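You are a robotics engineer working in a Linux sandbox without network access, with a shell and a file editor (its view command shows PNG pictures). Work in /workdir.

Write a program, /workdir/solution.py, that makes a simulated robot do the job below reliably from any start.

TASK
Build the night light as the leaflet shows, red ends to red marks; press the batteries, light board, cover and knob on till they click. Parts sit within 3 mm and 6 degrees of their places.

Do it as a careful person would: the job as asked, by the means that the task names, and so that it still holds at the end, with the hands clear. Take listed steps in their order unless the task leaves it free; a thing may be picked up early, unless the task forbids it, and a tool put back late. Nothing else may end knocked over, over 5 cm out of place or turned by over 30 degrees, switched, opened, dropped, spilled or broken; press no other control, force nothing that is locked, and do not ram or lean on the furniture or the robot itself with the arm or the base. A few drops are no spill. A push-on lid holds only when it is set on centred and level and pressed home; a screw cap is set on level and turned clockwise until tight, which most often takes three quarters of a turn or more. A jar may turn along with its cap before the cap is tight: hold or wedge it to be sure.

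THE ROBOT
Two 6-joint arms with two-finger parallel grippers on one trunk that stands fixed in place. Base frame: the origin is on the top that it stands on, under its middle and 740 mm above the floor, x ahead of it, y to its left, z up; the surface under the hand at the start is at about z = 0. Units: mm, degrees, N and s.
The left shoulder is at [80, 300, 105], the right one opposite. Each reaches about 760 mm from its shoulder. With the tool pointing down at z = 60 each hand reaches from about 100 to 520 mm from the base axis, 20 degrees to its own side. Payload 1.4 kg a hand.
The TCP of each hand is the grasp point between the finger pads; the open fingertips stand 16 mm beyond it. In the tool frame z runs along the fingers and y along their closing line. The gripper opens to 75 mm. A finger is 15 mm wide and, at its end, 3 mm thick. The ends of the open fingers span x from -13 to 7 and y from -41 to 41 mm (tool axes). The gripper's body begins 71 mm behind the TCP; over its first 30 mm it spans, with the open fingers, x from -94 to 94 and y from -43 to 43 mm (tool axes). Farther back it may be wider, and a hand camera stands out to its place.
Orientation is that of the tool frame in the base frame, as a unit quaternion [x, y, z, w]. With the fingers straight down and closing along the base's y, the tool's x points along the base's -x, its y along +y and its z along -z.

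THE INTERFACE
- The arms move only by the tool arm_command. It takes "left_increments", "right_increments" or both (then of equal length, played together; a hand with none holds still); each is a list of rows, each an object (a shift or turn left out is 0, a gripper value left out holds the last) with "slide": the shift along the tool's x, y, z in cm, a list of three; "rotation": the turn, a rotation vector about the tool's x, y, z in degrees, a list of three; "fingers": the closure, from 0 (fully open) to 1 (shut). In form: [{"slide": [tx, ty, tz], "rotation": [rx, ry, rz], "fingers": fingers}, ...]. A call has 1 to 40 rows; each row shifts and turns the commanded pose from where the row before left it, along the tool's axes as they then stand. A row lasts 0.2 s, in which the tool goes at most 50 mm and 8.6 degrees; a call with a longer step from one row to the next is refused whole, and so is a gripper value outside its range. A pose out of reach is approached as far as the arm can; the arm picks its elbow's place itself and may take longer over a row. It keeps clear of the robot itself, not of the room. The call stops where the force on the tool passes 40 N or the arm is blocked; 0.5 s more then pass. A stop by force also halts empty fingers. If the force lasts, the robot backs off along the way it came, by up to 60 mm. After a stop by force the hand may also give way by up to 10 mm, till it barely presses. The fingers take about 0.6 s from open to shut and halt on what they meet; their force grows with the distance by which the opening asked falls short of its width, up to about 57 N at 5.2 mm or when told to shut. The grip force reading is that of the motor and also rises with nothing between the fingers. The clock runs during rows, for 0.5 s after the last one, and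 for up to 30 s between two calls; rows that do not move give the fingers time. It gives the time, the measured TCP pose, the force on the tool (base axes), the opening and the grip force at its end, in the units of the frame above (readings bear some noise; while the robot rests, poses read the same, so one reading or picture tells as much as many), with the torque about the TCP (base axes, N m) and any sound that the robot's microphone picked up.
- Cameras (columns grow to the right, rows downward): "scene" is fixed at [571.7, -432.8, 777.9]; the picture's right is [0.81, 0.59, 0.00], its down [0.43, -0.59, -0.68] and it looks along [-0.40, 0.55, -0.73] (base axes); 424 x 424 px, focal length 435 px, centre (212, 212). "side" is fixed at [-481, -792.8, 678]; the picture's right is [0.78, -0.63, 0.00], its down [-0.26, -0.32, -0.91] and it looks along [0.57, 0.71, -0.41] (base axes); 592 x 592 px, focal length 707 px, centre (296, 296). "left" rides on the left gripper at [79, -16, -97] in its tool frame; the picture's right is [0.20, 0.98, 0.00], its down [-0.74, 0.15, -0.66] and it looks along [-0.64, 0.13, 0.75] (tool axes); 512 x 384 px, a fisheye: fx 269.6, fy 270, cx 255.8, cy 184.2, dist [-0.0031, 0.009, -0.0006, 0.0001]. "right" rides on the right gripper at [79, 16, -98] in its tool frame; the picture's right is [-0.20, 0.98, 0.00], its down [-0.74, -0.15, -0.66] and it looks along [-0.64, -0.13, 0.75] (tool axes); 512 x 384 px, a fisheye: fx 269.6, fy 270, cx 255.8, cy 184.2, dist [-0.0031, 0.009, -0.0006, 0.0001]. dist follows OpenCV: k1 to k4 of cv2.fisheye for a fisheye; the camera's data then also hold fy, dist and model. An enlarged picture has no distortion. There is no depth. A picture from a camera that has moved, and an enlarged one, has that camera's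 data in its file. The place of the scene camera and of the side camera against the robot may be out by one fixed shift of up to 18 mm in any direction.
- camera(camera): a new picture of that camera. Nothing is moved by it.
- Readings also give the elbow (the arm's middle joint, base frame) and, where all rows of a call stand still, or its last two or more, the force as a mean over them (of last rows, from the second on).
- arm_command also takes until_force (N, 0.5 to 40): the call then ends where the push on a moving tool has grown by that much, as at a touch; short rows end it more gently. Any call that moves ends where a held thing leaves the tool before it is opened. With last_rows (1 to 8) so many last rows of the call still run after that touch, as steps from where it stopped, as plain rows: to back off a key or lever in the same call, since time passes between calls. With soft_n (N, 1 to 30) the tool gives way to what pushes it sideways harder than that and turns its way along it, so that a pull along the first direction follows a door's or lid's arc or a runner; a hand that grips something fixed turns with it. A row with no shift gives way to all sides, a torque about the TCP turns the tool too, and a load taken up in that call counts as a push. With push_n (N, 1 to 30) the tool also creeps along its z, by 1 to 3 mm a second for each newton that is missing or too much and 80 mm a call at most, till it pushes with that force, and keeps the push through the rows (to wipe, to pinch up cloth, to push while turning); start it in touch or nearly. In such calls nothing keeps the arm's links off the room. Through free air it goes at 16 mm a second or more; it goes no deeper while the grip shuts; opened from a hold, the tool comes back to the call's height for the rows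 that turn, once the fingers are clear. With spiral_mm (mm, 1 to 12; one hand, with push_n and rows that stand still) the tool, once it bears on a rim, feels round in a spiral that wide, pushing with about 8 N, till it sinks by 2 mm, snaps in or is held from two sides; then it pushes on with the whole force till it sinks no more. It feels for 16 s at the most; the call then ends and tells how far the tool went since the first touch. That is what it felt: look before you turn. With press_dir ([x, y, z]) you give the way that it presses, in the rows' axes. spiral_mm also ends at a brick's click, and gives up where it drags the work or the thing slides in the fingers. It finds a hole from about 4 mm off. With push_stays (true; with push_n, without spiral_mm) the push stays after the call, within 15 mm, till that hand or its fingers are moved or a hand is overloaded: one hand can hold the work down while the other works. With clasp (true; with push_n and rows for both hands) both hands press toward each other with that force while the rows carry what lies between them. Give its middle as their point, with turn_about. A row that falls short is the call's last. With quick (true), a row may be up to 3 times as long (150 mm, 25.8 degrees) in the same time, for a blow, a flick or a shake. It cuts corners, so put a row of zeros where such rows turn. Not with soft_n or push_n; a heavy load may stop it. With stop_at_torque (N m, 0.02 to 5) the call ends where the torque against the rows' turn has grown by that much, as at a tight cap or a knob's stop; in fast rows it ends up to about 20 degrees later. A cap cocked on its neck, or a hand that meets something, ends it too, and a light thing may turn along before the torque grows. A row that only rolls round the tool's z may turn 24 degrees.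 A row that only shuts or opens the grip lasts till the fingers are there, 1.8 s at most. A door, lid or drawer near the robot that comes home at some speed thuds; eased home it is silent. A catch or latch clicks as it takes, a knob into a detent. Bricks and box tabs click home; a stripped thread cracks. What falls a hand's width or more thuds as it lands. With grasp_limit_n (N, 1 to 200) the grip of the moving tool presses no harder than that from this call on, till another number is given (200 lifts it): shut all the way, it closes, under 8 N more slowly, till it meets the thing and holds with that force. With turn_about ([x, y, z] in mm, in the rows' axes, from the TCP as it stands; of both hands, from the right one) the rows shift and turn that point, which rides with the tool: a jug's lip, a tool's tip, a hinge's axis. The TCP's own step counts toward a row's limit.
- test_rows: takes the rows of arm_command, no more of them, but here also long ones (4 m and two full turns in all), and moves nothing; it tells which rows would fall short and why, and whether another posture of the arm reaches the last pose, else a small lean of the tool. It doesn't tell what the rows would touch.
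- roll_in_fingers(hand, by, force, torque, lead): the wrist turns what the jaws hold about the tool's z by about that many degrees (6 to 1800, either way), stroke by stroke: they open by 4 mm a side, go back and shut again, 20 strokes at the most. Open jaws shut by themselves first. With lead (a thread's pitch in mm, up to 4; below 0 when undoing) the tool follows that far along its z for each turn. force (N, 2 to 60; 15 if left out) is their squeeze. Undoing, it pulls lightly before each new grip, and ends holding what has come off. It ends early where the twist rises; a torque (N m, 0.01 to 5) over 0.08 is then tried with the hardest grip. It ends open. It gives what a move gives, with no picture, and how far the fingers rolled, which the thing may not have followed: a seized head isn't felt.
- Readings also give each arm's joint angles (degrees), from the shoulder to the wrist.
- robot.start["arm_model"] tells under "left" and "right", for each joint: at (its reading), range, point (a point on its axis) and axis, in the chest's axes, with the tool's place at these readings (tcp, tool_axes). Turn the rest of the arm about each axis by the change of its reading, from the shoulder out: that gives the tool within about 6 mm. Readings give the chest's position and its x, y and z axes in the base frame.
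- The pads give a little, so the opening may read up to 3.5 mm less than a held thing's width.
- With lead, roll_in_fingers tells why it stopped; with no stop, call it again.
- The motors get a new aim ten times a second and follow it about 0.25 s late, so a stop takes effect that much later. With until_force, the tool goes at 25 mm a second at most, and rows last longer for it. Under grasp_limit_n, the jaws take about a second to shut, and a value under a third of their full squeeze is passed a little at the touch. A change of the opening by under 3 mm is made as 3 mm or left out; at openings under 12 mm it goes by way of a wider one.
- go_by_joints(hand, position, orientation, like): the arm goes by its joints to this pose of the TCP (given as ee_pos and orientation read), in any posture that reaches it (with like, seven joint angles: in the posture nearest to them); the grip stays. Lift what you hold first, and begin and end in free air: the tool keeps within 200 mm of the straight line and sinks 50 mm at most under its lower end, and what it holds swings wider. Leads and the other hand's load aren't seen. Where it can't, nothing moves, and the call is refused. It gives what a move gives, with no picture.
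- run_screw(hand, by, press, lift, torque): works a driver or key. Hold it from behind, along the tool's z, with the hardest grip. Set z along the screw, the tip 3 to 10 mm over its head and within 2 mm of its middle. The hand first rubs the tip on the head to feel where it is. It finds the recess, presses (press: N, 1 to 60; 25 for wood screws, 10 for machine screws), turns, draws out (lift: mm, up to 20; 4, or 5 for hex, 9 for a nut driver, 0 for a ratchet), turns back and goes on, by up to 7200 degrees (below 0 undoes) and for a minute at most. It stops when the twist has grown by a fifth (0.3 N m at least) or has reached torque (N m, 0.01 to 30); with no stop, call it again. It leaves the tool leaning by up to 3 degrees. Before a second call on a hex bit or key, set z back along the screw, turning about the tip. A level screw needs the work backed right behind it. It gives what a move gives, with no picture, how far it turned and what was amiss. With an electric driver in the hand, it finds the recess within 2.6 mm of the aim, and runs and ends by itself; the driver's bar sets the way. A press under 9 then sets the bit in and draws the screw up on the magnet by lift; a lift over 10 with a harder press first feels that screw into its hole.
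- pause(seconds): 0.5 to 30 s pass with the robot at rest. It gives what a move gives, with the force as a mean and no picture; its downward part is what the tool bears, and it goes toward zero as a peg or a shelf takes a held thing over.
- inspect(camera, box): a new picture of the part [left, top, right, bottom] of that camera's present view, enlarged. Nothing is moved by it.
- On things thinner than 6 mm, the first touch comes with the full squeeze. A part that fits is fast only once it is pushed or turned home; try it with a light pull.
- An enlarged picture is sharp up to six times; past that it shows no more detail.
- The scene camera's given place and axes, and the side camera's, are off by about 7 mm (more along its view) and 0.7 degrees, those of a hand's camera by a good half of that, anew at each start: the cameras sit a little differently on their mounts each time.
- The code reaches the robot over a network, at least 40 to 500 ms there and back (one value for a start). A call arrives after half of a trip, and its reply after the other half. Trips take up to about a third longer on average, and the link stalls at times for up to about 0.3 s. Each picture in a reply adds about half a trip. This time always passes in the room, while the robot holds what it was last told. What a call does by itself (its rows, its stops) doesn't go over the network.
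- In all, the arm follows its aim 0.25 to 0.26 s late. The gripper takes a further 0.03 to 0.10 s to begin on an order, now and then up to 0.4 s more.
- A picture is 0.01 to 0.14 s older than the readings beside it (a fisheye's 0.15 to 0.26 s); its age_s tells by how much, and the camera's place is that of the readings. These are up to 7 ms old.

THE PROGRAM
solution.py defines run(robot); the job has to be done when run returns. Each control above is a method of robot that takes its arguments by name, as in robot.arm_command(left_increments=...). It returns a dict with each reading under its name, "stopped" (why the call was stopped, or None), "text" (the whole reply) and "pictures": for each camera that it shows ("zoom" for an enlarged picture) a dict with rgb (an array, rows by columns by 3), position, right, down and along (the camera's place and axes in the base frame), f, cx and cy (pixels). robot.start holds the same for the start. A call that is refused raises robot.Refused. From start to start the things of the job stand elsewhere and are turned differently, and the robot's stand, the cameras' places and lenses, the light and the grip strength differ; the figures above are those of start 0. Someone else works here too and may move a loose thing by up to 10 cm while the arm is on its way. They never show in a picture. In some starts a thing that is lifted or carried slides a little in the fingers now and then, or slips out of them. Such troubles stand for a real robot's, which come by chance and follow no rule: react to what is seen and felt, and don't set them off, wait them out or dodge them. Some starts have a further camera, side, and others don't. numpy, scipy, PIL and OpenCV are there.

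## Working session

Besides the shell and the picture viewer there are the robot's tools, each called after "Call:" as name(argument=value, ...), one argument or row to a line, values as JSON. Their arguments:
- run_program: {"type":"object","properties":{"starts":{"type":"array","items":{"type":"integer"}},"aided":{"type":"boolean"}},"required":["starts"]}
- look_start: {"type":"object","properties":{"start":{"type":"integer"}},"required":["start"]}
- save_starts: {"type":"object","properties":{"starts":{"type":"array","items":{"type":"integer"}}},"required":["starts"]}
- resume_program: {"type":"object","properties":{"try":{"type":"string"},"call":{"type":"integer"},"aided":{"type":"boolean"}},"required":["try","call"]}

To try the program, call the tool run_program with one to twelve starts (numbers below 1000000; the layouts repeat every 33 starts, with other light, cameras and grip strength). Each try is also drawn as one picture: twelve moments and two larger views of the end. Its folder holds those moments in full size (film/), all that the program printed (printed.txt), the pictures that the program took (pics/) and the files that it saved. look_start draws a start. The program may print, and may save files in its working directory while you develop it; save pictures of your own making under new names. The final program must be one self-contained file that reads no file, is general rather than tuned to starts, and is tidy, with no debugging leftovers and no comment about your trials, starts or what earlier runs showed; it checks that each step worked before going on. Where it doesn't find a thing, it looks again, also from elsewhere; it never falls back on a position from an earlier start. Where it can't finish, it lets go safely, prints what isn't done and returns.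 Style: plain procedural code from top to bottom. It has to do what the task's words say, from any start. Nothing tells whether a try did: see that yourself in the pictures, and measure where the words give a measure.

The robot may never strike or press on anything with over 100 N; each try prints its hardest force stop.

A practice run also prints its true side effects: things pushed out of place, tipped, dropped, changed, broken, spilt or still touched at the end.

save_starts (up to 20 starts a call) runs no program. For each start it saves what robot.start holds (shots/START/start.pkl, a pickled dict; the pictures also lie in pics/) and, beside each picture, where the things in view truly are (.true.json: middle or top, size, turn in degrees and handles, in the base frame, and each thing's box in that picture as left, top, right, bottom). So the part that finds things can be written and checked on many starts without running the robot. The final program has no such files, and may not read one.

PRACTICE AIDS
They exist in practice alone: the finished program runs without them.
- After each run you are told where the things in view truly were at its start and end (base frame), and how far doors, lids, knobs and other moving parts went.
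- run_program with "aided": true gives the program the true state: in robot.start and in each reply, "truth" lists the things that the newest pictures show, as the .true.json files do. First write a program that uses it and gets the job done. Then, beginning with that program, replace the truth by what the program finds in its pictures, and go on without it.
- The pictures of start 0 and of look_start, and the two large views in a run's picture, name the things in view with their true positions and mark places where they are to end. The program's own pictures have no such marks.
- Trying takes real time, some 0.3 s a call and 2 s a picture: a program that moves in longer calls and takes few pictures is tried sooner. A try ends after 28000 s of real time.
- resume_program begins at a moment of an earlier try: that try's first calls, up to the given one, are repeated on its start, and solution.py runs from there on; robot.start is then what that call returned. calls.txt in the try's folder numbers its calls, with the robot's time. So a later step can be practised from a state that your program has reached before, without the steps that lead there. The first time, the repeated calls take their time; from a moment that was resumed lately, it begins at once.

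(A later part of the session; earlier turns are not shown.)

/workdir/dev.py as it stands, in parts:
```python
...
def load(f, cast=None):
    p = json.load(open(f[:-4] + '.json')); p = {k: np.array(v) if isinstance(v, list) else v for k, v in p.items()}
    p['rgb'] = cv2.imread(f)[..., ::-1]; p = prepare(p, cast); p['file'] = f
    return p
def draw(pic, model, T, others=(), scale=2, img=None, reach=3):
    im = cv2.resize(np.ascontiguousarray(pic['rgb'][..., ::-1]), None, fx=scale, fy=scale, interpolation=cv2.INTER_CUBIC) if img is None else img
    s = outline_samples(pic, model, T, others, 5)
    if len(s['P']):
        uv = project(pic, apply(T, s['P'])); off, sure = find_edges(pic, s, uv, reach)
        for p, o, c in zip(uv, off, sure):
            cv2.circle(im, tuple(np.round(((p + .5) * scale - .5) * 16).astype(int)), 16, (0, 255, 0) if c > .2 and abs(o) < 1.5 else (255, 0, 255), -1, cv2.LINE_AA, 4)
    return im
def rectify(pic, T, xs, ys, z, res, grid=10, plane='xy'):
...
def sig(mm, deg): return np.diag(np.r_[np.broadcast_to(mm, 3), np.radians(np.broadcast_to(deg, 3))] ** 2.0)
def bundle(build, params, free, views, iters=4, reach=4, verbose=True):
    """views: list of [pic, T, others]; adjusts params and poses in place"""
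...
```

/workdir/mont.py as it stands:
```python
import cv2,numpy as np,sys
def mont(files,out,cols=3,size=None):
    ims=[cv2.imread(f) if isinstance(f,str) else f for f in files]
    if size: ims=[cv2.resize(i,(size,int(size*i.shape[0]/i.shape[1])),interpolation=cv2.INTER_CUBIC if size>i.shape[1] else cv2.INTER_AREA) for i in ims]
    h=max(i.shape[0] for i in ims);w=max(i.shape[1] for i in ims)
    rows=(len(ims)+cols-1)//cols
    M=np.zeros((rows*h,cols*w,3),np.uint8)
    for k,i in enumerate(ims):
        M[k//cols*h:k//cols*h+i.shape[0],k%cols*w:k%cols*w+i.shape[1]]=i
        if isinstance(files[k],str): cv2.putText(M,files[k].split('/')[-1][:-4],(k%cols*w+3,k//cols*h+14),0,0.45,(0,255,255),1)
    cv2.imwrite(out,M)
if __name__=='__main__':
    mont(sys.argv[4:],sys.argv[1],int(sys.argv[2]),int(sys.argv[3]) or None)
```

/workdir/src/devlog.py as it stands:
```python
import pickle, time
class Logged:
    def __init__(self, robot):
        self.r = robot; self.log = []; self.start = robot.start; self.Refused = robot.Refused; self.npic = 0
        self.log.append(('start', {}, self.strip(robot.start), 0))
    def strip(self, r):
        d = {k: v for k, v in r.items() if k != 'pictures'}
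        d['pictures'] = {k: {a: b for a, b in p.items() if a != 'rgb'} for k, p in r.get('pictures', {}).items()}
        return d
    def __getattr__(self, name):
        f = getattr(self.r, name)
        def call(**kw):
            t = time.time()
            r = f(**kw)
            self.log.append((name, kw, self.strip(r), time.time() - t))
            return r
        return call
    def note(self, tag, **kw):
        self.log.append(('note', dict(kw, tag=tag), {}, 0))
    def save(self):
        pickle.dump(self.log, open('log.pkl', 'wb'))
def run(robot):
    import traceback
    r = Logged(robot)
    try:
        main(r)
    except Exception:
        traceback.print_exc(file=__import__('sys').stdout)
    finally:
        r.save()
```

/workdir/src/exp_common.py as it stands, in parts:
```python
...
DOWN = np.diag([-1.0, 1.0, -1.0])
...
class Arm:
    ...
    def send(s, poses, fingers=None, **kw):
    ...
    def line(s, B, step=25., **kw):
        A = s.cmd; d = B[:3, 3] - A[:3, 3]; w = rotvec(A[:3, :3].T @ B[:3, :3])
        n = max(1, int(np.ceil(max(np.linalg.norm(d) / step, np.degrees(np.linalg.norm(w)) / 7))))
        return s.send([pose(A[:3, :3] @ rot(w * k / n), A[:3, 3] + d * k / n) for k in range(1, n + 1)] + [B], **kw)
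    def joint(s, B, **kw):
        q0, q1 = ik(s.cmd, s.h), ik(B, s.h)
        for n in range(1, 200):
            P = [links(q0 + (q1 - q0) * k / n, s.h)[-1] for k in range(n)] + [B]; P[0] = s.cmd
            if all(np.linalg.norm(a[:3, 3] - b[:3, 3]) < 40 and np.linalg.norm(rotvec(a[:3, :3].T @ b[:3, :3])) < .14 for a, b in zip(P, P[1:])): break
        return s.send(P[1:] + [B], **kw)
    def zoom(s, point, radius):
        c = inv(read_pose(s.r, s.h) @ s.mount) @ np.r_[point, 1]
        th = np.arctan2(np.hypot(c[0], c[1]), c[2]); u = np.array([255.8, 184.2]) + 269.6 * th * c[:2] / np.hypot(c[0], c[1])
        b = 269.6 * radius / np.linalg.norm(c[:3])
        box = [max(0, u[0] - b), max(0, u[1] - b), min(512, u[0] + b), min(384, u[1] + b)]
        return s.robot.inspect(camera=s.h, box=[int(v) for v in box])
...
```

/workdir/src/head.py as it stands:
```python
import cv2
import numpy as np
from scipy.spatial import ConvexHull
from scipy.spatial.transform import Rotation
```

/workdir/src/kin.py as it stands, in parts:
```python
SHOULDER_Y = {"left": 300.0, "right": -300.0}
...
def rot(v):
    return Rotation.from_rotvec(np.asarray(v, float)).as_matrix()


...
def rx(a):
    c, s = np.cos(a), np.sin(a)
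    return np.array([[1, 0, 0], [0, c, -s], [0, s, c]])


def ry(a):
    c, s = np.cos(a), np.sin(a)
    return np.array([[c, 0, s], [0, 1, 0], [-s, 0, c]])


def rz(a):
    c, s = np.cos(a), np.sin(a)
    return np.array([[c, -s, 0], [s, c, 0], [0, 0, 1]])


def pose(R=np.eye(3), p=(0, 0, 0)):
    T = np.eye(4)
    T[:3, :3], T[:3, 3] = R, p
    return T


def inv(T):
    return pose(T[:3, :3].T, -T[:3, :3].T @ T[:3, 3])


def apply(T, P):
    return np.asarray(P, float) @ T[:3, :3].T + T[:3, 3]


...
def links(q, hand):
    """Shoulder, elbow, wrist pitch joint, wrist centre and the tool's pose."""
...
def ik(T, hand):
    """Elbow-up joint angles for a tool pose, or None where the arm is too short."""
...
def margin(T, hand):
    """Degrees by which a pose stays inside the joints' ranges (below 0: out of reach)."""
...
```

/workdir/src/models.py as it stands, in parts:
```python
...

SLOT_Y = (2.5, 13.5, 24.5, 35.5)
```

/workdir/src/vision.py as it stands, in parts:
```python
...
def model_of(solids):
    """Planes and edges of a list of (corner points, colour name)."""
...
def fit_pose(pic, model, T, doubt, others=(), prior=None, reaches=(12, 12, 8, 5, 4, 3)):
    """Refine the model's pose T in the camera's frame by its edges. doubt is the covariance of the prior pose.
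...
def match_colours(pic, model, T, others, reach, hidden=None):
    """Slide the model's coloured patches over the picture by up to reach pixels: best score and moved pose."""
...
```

View /workdir/v/a.png

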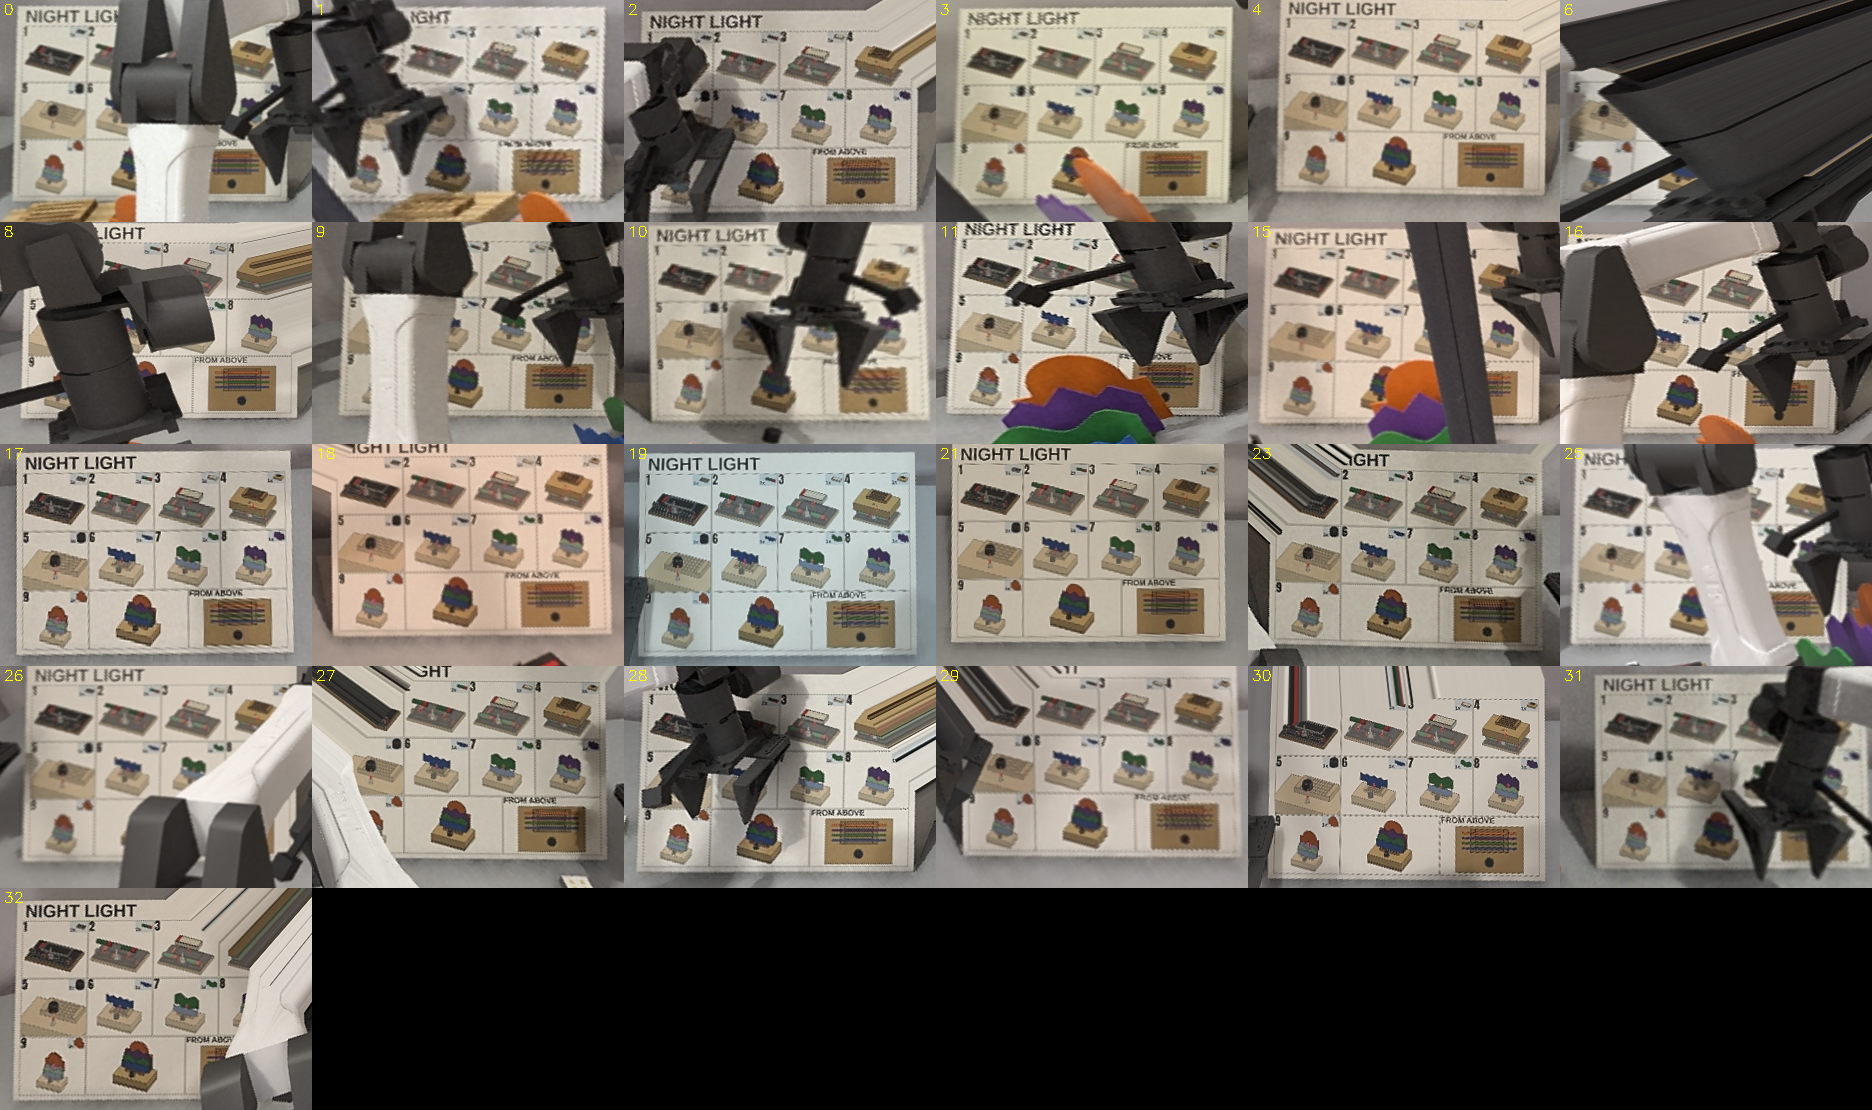

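```bash
cd /workdir; rm -f v/a.png v/b.png; cat > leaf.py <<'E'
from dev import *
W=pose(rz(np.radians(-96)),[573,43,0]); F=W@pose(rx(np.radians(62)),[0,-96.5,0])
acc=[];
for f in sorted(glob.glob('runs/004_start4/pics/*zoom.png')):
    p=load(f); im=rectify(p,inv(p['camera'])@F,(-240,240),(-20,320),0,2.4,0).astype(np.float32)
    p['rgb']=np.pad(np.full((420,420,3),255,np.uint8),((2,2),(2,2),(0,0))); w=rectify(p,inv(p['camera'])@F,(-240,240),(-20,320),0,2.4,0)/255.
    acc.append((im*w,w))
im=(sum(a for a,_ in acc)/(sum(w for _,w in acc)+1e-6)).astype(np.uint8)
p=dict(rgb=im[...,::-1],f=2.4*1000,cx=240*2.4,cy=320*2.4)
cv2.imwrite('v/a.png',rectify(p,pose(np.diag([1.,-1,-1]),[0,0,1000]),(-240,240),(-20,320),0,2.4,20))
fs = sorted(glob.glob('runs/006_start4/pics/*zoom.png'))
RW=pose(rz(np.radians(-64)),[246,-193,0]); ims=[]
for k in range(4):
    p=load(fs[41+k]); ims.append(rectify(p,inv(p['camera'])@RW,(-75,75),(-10,150),-69+46*k,3.2,10,'xz'))
mont(ims,'v/b.png',4)
E
python3 leaf.py
```

```text
(no output)
```

View /workdir/v/a.png

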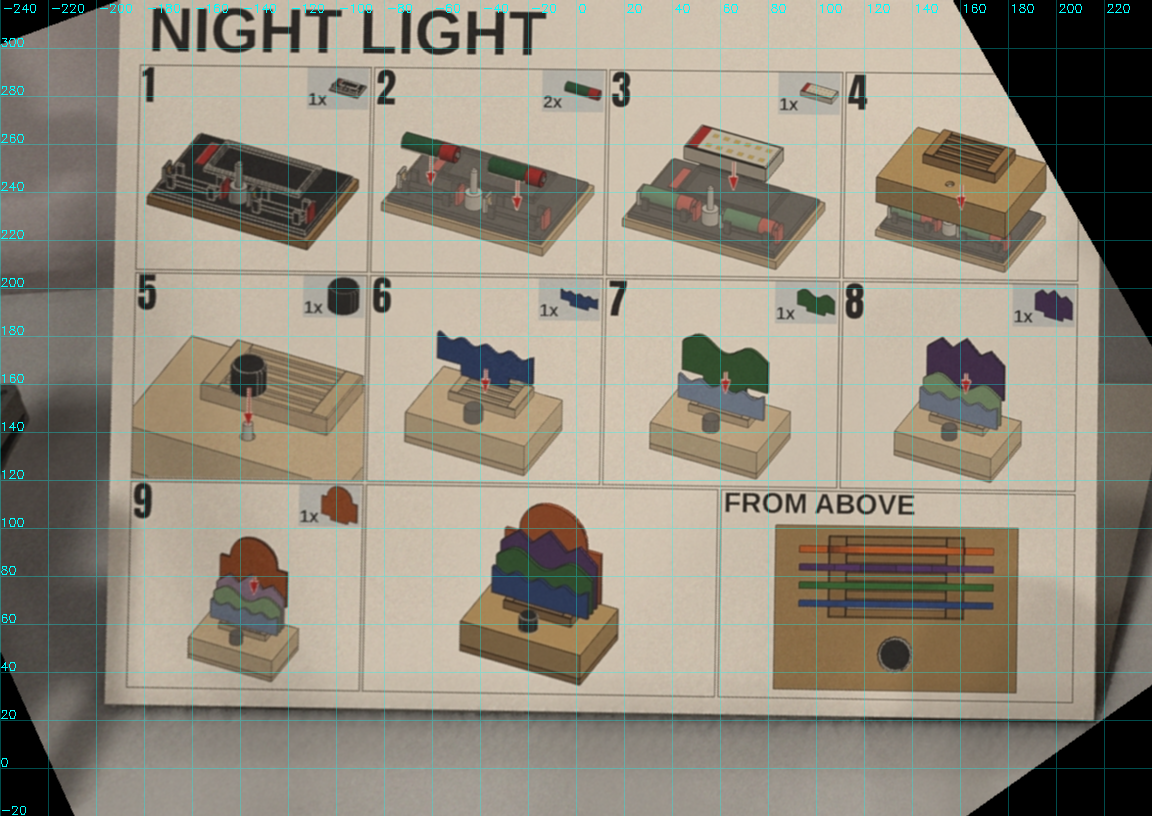

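View /workdir/v/b.png

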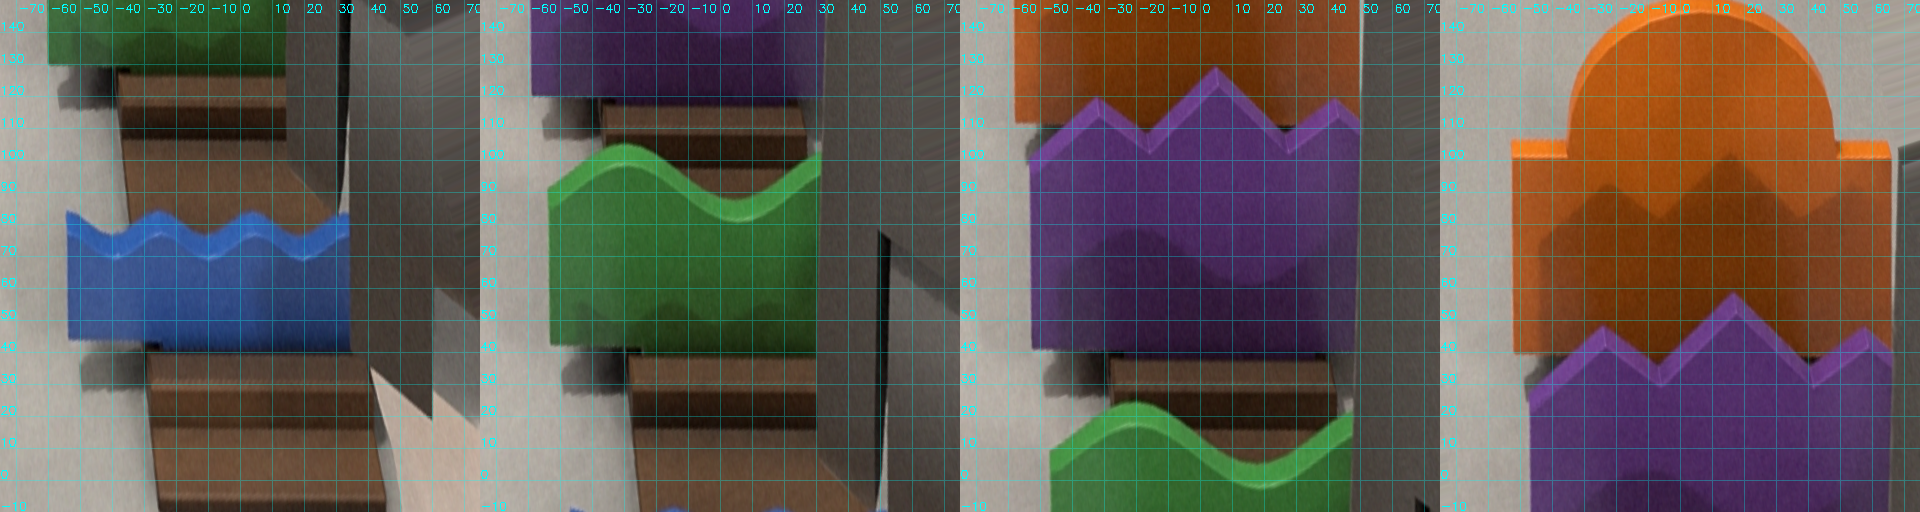

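```bash
cd /workdir; rm -f v/a.png v/b.png; cat > fit_panels.py <<'E'
from dev import *
fs = sorted(glob.glob('runs/006_start4/pics/*zoom.png'))[45:55]
def strips(X,Z,col,wing=16):
    S=[(box((-30,30),(-2,2),(0,wing)),col)]
    for i in range(len(X)-1):
        S.append((np.array([(x,y,z) for y in (-2,2) for x,z in ((X[i],wing),(X[i+1],wing),(X[i],Z[i]),(X[i+1],Z[i+1]))],float),col))
    return S
def wave(p):
    X=np.linspace(-60,60,33); return strips(X,p['wm']+p['wa']*np.cos(2*np.pi*(X-p['wx'])/p['wp']),'blue',p['wing'])
def hill(p):
    X=np.linspace(-60,60,25); return strips(X,p['hm']+p['hs']*X/60-p['ha']*np.cos(2*np.pi*(X-p['hx'])/p['hp']),'green',p['wing'])
def mount(p):
    return strips([-60,p['x1'],p['x2'],p['x3'],p['x4'],p['x5'],60],[p[f'z{i}'] for i in range(7)],'purple',p['wing'])
def sun(p):
    a=np.linspace(0,np.pi,19); S=strips([-60,60],[p['sl'],p['sr']],'orange',p['wing'])
    S.append((np.array([(p['cx']+p['R']*np.cos(t),y,p['cz']+p['R']*np.sin(t)) for y in(-2,2) for t in a]+[(p['cx']+s*p['R'],y,60) for y in (-2,2) for s in (-1,1)]),'orange')); return S
def rack(p):
    S=[(box((-35,35),(-87,87),(0,6)),'brown')]
    for k in range(4):
        for s in (-1,1): S.append((box((-35,35),(-69+46*k+s*p['ri'],-69+46*k+s*p['ro']),(6,19)),'brown'))
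    return S
P=dict(wing=16,wm=45.5,wa=3.5,wx=0,wp=30,hm=64,hs=0,ha=9,hx=0,hp=72,x1=-38,x2=-22,x3=0,x4=22,x5=38,z0=73,z1=91,z2=77,z3=100,z4=77,z5=91,z6=73,sl=84,sr=84,cx=0,cz=85,R=43,ri=2.5,ro=8.5)
def allp(p):
    S=rack(p)
    for k,f in enumerate((wave,hill,mount,sun)): S+=[(pts@rx(p.get(f't{k}',0)/100).T+[p.get(f'ox{k}',0),-69+46*k+p.get(f'oy{k}',0),6],c) for pts,c in f(p)]
    return S
for k in range(4): P[f't{k}']=0;P[f'ox{k}']=0;P[f'oy{k}']=0
RW=pose(rz(np.radians(-64)),[246,-193,0]); m=model_of(allp(P)); V=[]
import time
for f in fs:
    pic=load(f); t=time.time(); sc,T=match_colours(pic,m,inv(pic['camera'])@RW,(),60); r=fit_pose(pic,m,T,sig(20,4)); V.append([pic,r['pose']]); print(round(sc,2),round(r['share'],2),r['count'],round(time.time()-t,2),end='; ')
free=[k for k in P if k not in('ri','ro')]
bundle(allp,P,free,V,4,6,False);bundle(allp,P,free,V,3,3)
m=model_of(allp(P)); mont([draw(V[k][0],m,V[k][1],scale=1.7) for k in (2,5)],'v/a.png',2)
E
python3 fit_panels.py
```

```text
0.73 0.84 230 0.2; 0.63 0.9 278 0.17; 0.68 0.9 292 0.16; 0.74 0.86 282 0.18; 0.74 0.83 223 0.18; 0.75 0.85 229 0.19; 0.73 0.83 232 0.18; 0.76 0.83 214 0.18; 0.76 0.87 238 0.18; 0.75 0.86 243 0.18; rms [0.32 0.3  0.27 0.29 0.28 0.27 0.32 0.36 0.26 0.27]
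wing=14.71(0.14), wm=45.59(0.15), wa=4.08(0.06), wx=-0.17(0.09), wp=30.31(0.07), hm=64.77(0.16), hs=0.12(0.09), ha=9.15(0.07), hx=-0.20(0.09), hp=70.35(0.14), x1=-38.58(0.22), x2=-22.37(0.22), x3=-0.29(0.17), x4=21.99(0.19), x5=38.09(0.19), z0=70.95(0.25), z1=90.54(0.25), z2=78.74(0.25), z3=100.80(0.23), z4=78.82(0.23), z5=90.77(0.23), z6=70.78(0.25), sl=80.39(0.24), sr=80.47(0.24), cx=-0.16(0.09), cz=87.00(0.27), R=41.84(0.08), t0=0.38(0.31), ox0=0.10(0.06), oy0=-0.25(0.11), t1=0.27(0.33), ox1=0.06(0.06), oy1=0.07(0.13), t2=-0.45(0.34), ox2=0.11(0.07), oy2=0.10(0.17), t3=1.90(0.45), ox3=0.10(0.08), oy3=0.40(0.35)
```

View /workdir/v/a.png

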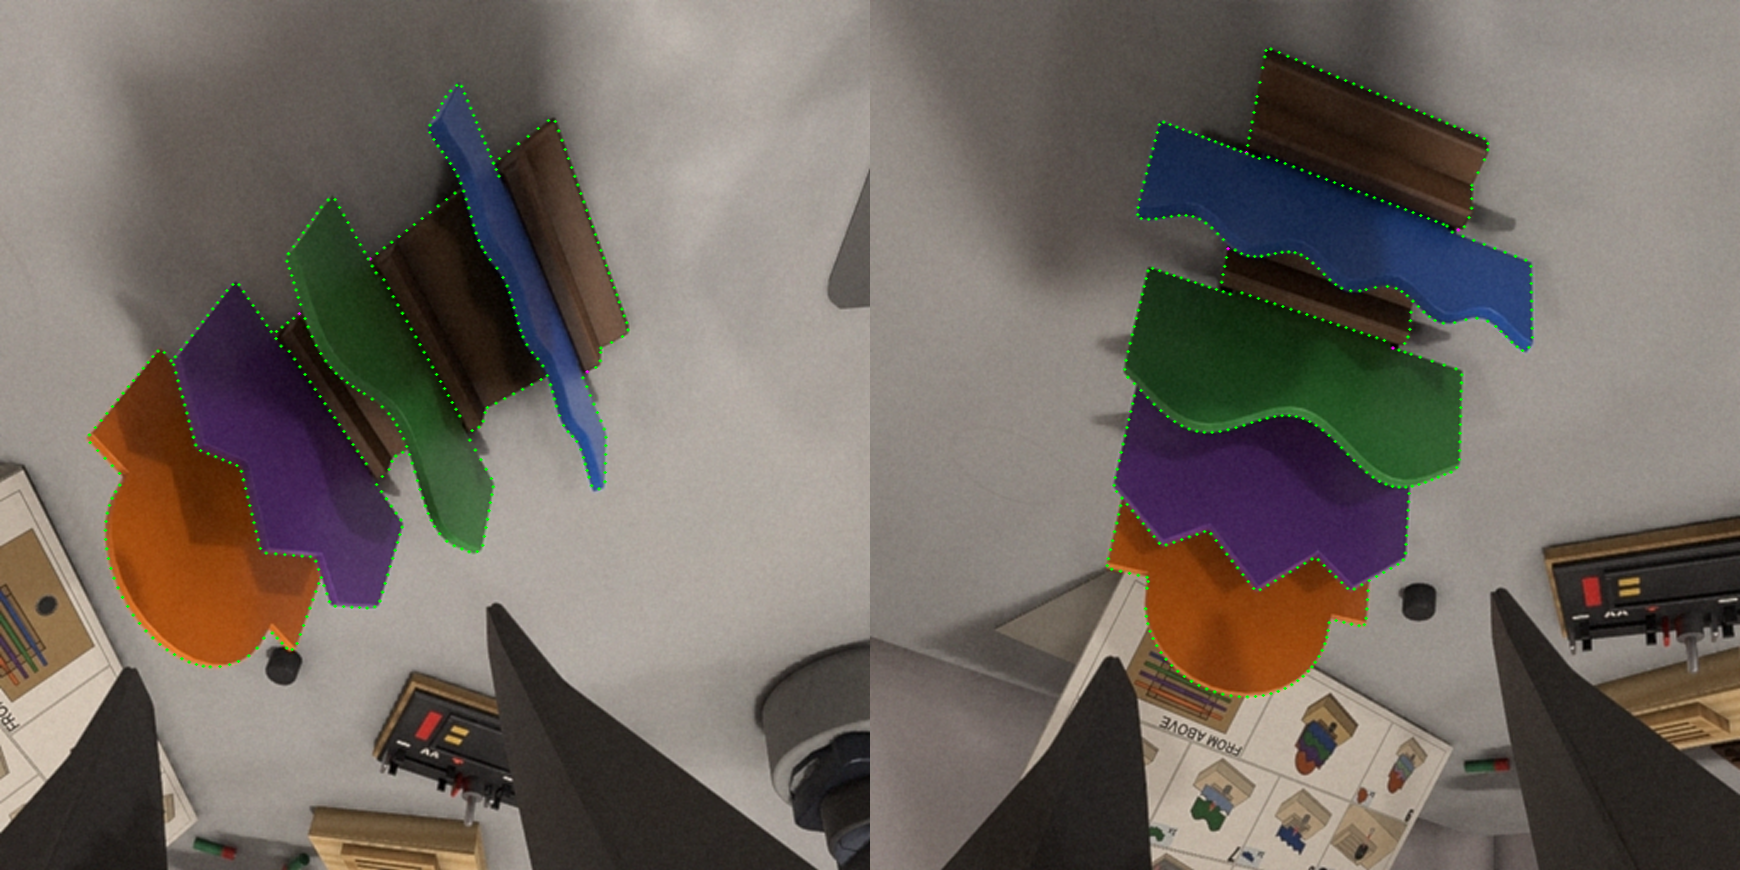

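```bash
cd /workdir; rm -f v/a.png
python3 - <<'E'
s=open('/workdir/src/models.py').read()
s=s.replace("SLOT_Y = (2.5, 13.5, 24.5, 35.5)\n",'''def panel_top(name, x):
    """Height of a panel's upper edge over the foot of its tab."""
    x = np.abs(x)
    if name == "wave":
        return 45 + 4 * np.cos(2 * np.pi * x / 30)
    if name == "hill":
        return 64 - 9 * np.cos(2 * np.pi * x / 70)
    if name == "mountain":
        return np.interp(x, (0, 22, 38, 60), (100, 78, 90, 70))
    return np.where(x <= 42, 86 + np.sqrt(np.maximum(42 ** 2 - x ** 2, 0)), 80)


def slab(outline):
    return np.array([(x, y, z) for x, z in outline for y in (-2, 2)], float)


def panel_solids(name):
    if name == "sun":
        arc = np.linspace(0, np.pi, 19)
        pieces = [box((-60, 60), (-2, 2), (TAB, 80)), slab([(42, 70), *zip(42 * np.cos(arc), 86 + 42 * np.sin(arc)), (-42, 70)])]
    else:
        x = {"wave": np.linspace(-60, 60, 25), "hill": np.linspace(-60, 60, 19), "mountain": (-60, -38, -22, 0, 22, 38, 60)}[name]
        pieces = [slab([(a, TAB), (b, TAB), (a, panel_top(name, a)), (b, panel_top(name, b))]) for a, b in zip(x, x[1:])]
    return [(piece, PANEL_COLOUR[name]) for piece in [box((-30, 30), (-2, 2), (0, TAB))] + pieces]


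def rack_solids():
    walls = [(box((-35, 35), (y + 2.5 * side, y + 8.5 * side), (6, 19)), "brown") for y in RACK_Y for side in (-1, 1)]
    return [(box((-35, 35), (-87, 87), (0, 6)), "brown")] + walls


def rest_solids():
    return [(box((-32, 32), (-40, 40), (0, 3)), "brown")]


def leaflet_solids():
    """The sheet on its stand, with the larger coloured areas of its drawings."""
    sheet = pose(rx(np.radians(62)), (0, -96.5, 0))
    areas = [(((73, 11), (175, 11), (175, 79), (73, 79)), "wood"),
             (((-57, 24), (-8, 11), (8, 30), (8, 43), (-57, 38)), "wood"),
             (((-44, 50), (-4, 41), (-4, 52), (-44, 61)), "blue"),
             (((-42, 62), (-3, 53), (-3, 61), (-36, 69)), "green"),
             (((-39, 71), (-2, 62), (-5, 72), (-20, 76), (-34, 76)), "purple"),
             (((-193, 212), (-126, 191), (-105, 220), (-171, 239)), "dark"),
             (((111, 214), (165, 201), (182, 229), (129, 246)), "wood"),
             (((-197, 96), (-101, 95), (-101, 138), (-173, 154), (-197, 128)), "wood"),
             (((33, 145), (69, 134), (69, 149), (41, 159), (33, 157)), "green"),
             (((135, 143), (167, 132), (167, 149), (153, 158), (135, 156)), "purple"),
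             (((-69, 147), (-29, 137), (-29, 147), (-69, 158)), "blue")]
    solids = [(apply(sheet, box((-210, 210), (0, 297), (-3, 0))), "paper")]
    return solids + [(apply(sheet, [(x, y, z) for x, y in area for z in (0, 0.1)]), colour) for area, colour in areas]


def finger_solids(side):
    """One finger in the tool's frame, with its pad on the plane y = 0."""
    def section(z, x, y):
        return [(i, side * j, z) for i in x for j in y]
    tip = section(16, (-5, 6), (0, 2.8))
    knee = section(-13, (-32, 6.5), (0.7, 9))
    root = section(-58, (-74, 6.5), (4, 29))
    return [(np.array(tip + knee, float), "dark"), (np.array(knee + root, float), "dark"),
            (np.array(section(-58, (-94, 6.5), (-25, 30)) + section(-76, (-94, 6.5), (-25, 30)), float), "dark"),
            (np.array(section(-36, (-60, -58), (3, 16)) + section(-46, (-94, -58), (3, 25)) + section(-58, (-94, -58), (3, 29))), "dark")]


def moved(solids, T):
    return [(apply(T, points), colour) for points, colour in solids]


SLOT_Y = (2.5, 13.5, 24.5, 35.5)
RACK_Y = (-69, -23, 23, 69)
TAB = 14.0
PANEL_COLOUR = {"wave": "blue", "hill": "green", "mountain": "purple", "sun": "orange"}
PANELS = list(PANEL_COLOUR)
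''')
open('/workdir/src/models.py','w').write(s)
E
cat > src/exp3.py <<'E'
def main(robot):
    rng = np.random.default_rng(1)
    th = {t['name']: t for t in robot.start['truth']}
    arms = {h: Arm(robot, h) for h in ('left', 'right')}
    tall = [np.array(th[n]['centre'][:2]) for n in ('hill panel', 'mountain panel', 'sun panel')]
    LF = pose(rz(np.radians(th['leaflet']['yaw'])), [*th['leaflet']['centre'][:2], 0]) @ pose(rx(np.radians(62)), [0, -96.5, 0])
    HP = np.array([[0, 45, 16], [0, -45, 16], [100, 0, -100], [-94, 65, -46], [-94, -65, -46], [6, 70, -60], [6, -70, -60], [-120, 0, -170], [-44, 70, -170], [-44, -70, -170]])
    def clear(q, h):
        T = links(q, h)[-1]; P = apply(T, HP); Q = apply(inv(LF), P)
        if P[:, 2].min() < 85 or np.hypot(P[:, 0] + .28 * P[:, 2], P[:, 1]).min() < 110: return False
        if any(((np.hypot(*(P[:, :2] - c).T) < 110) & (P[:, 2] < 170)).any() for c in tall): return False
        if ((Q[:, 2] < 45) & (np.abs(Q[:, 0]) < 260) & (P[:, 2] < 310)).any(): return False
        return np.hypot(P[:, 0] - 60, P[:, 1] - SHOULDER_Y[h]).min() > 80 and np.hypot(T[0, 3] - 60, T[1, 3] - SHOULDER_Y[h]) < 560
    for h, A in arms.items():
        q = ik(A.cmd, h); side = np.sign(SHOULDER_Y[h])
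        A.line(pose(rz(q[0]) @ ry(-.3) @ rz(-q[0]) @ A.cmd[:3, :3], A.cmd[:3, 3] + [0, 0, 70]))
        A.joint(links([q[0], -.3, 1.3, 1.35, 0, q[5]], h)[-1])
        A.joint(links([0, -.4, 1.6, 1.45, -side * .6, side * 1.5], h)[-1])
        for f in (0, .5, .85, 0):
            A.send([A.cmd] * 6, fingers=f); robot.note('fingers', hand=h, f=f)
            robot.inspect(camera=h, box=[140, 100, 380, 340])
        A.joint(links([side * 1.2, -.5, 1.6, 1.35, 0, 0], h)[-1])
    for h, A in arms.items():
        home = A.cmd; A.joint(links([0, -.4, 1.5, 1.35, 0, 0], h)[-1]); mid = A.cmd
        for name, n in (('lamp base', 9), ('slotted cover', 7), ('panel rack', 5)):
            c = np.array(th[name]['centre']); got = 0
            if np.hypot(c[0] - 60, c[1] - SHOULDER_Y[h]) > 600: continue
            for it in range(6000):
                R = rot(np.r_[rng.normal(0, .35, 2), 0]) @ rz(rng.uniform(-np.pi, np.pi)) @ DOWN
                d = np.array([rng.uniform(-.25, .25), rng.uniform(-.5, -.3), 1]); d *= rng.uniform(200, 380) / np.linalg.norm(d)
                T = pose(R, c - R @ apply(A.mount, d))
                if margin(T, h) < 4 or (T @ A.mount)[2, 3] < 150: continue
                q0, q1 = ik(A.cmd, h), ik(T, h)
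                if not all(clear(q0 + (q1 - q0) * k / 12, h) for k in range(12, 0, -1)): continue
                if not all(clear(ik(mid, h) + (q1 - ik(mid, h)) * k / 12, h) for k in range(12, 0, -1)): continue
                A.joint(T); robot.note('view', name=name, hand=h, cmd=T, truth=th[name])
                A.zoom(c, 130 if 'rack' in name else 105); got += 1
                if got == n: break
        A.joint(mid); A.joint(home)
E
cat src/head.py src/kin.py src/exp_common.py src/exp3.py src/devlog.py > solution.py; python3 - <<'E'
exec(open('/workdir/dev.py').read())
for q in ([0,-.3,1.3,1.35,0,0],[0,-.4,1.6,1.45,-.6,1.5],[0,-.4,1.6,1.45,.6,1.5],[0,-.5,1.6,1.35,0,0]):
    T=links(q,'left')[-1]; print(T[:3,3],apply(T,[79,-16,-97]),T[:3,:3]@[-.64,.13,.75])
E
```

```text
[315.81 300.   339.88] [191.29 284.   351.84] [ 0.98  0.13 -0.07]
[269.11 430.12 326.97] [191.63 439.46 426.04] [ 0.61 -0.1  -0.78]
[292.51 242.32 283.27] [256.42 361.2  305.02] [ 0.28 -0.94 -0.15]
[263.96 300.   288.11] [141.25 284.   312.44] [ 0.97  0.13 -0.17]
```

```bash
cd /workdir && ls && ls src runs && wc -l src/*.py
```

```text
colstat.py
dev.py
fit_base0.py
fit_base1.py
fit_cover.py
fit_panels.py
grip0.py
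kinerr.py
leaf.py
mont.py
pics
pole.py
runs
shots
solution.py
src
start0
truth_table.py
v
runs:
003_start0
004_start4
005_start4
006_start4

src:
devlog.py
exp1.py
exp2.py
exp3.py
exp_common.py
head.py
kin.py
models.py
vision.py
   30 src/devlog.py
   24 src/exp1.py
   49 src/exp2.py
   39 src/exp3.py
   54 src/exp_common.py
    4 src/head.py
  107 src/kin.py
  120 src/models.py
  315 src/vision.py
  742 total
```

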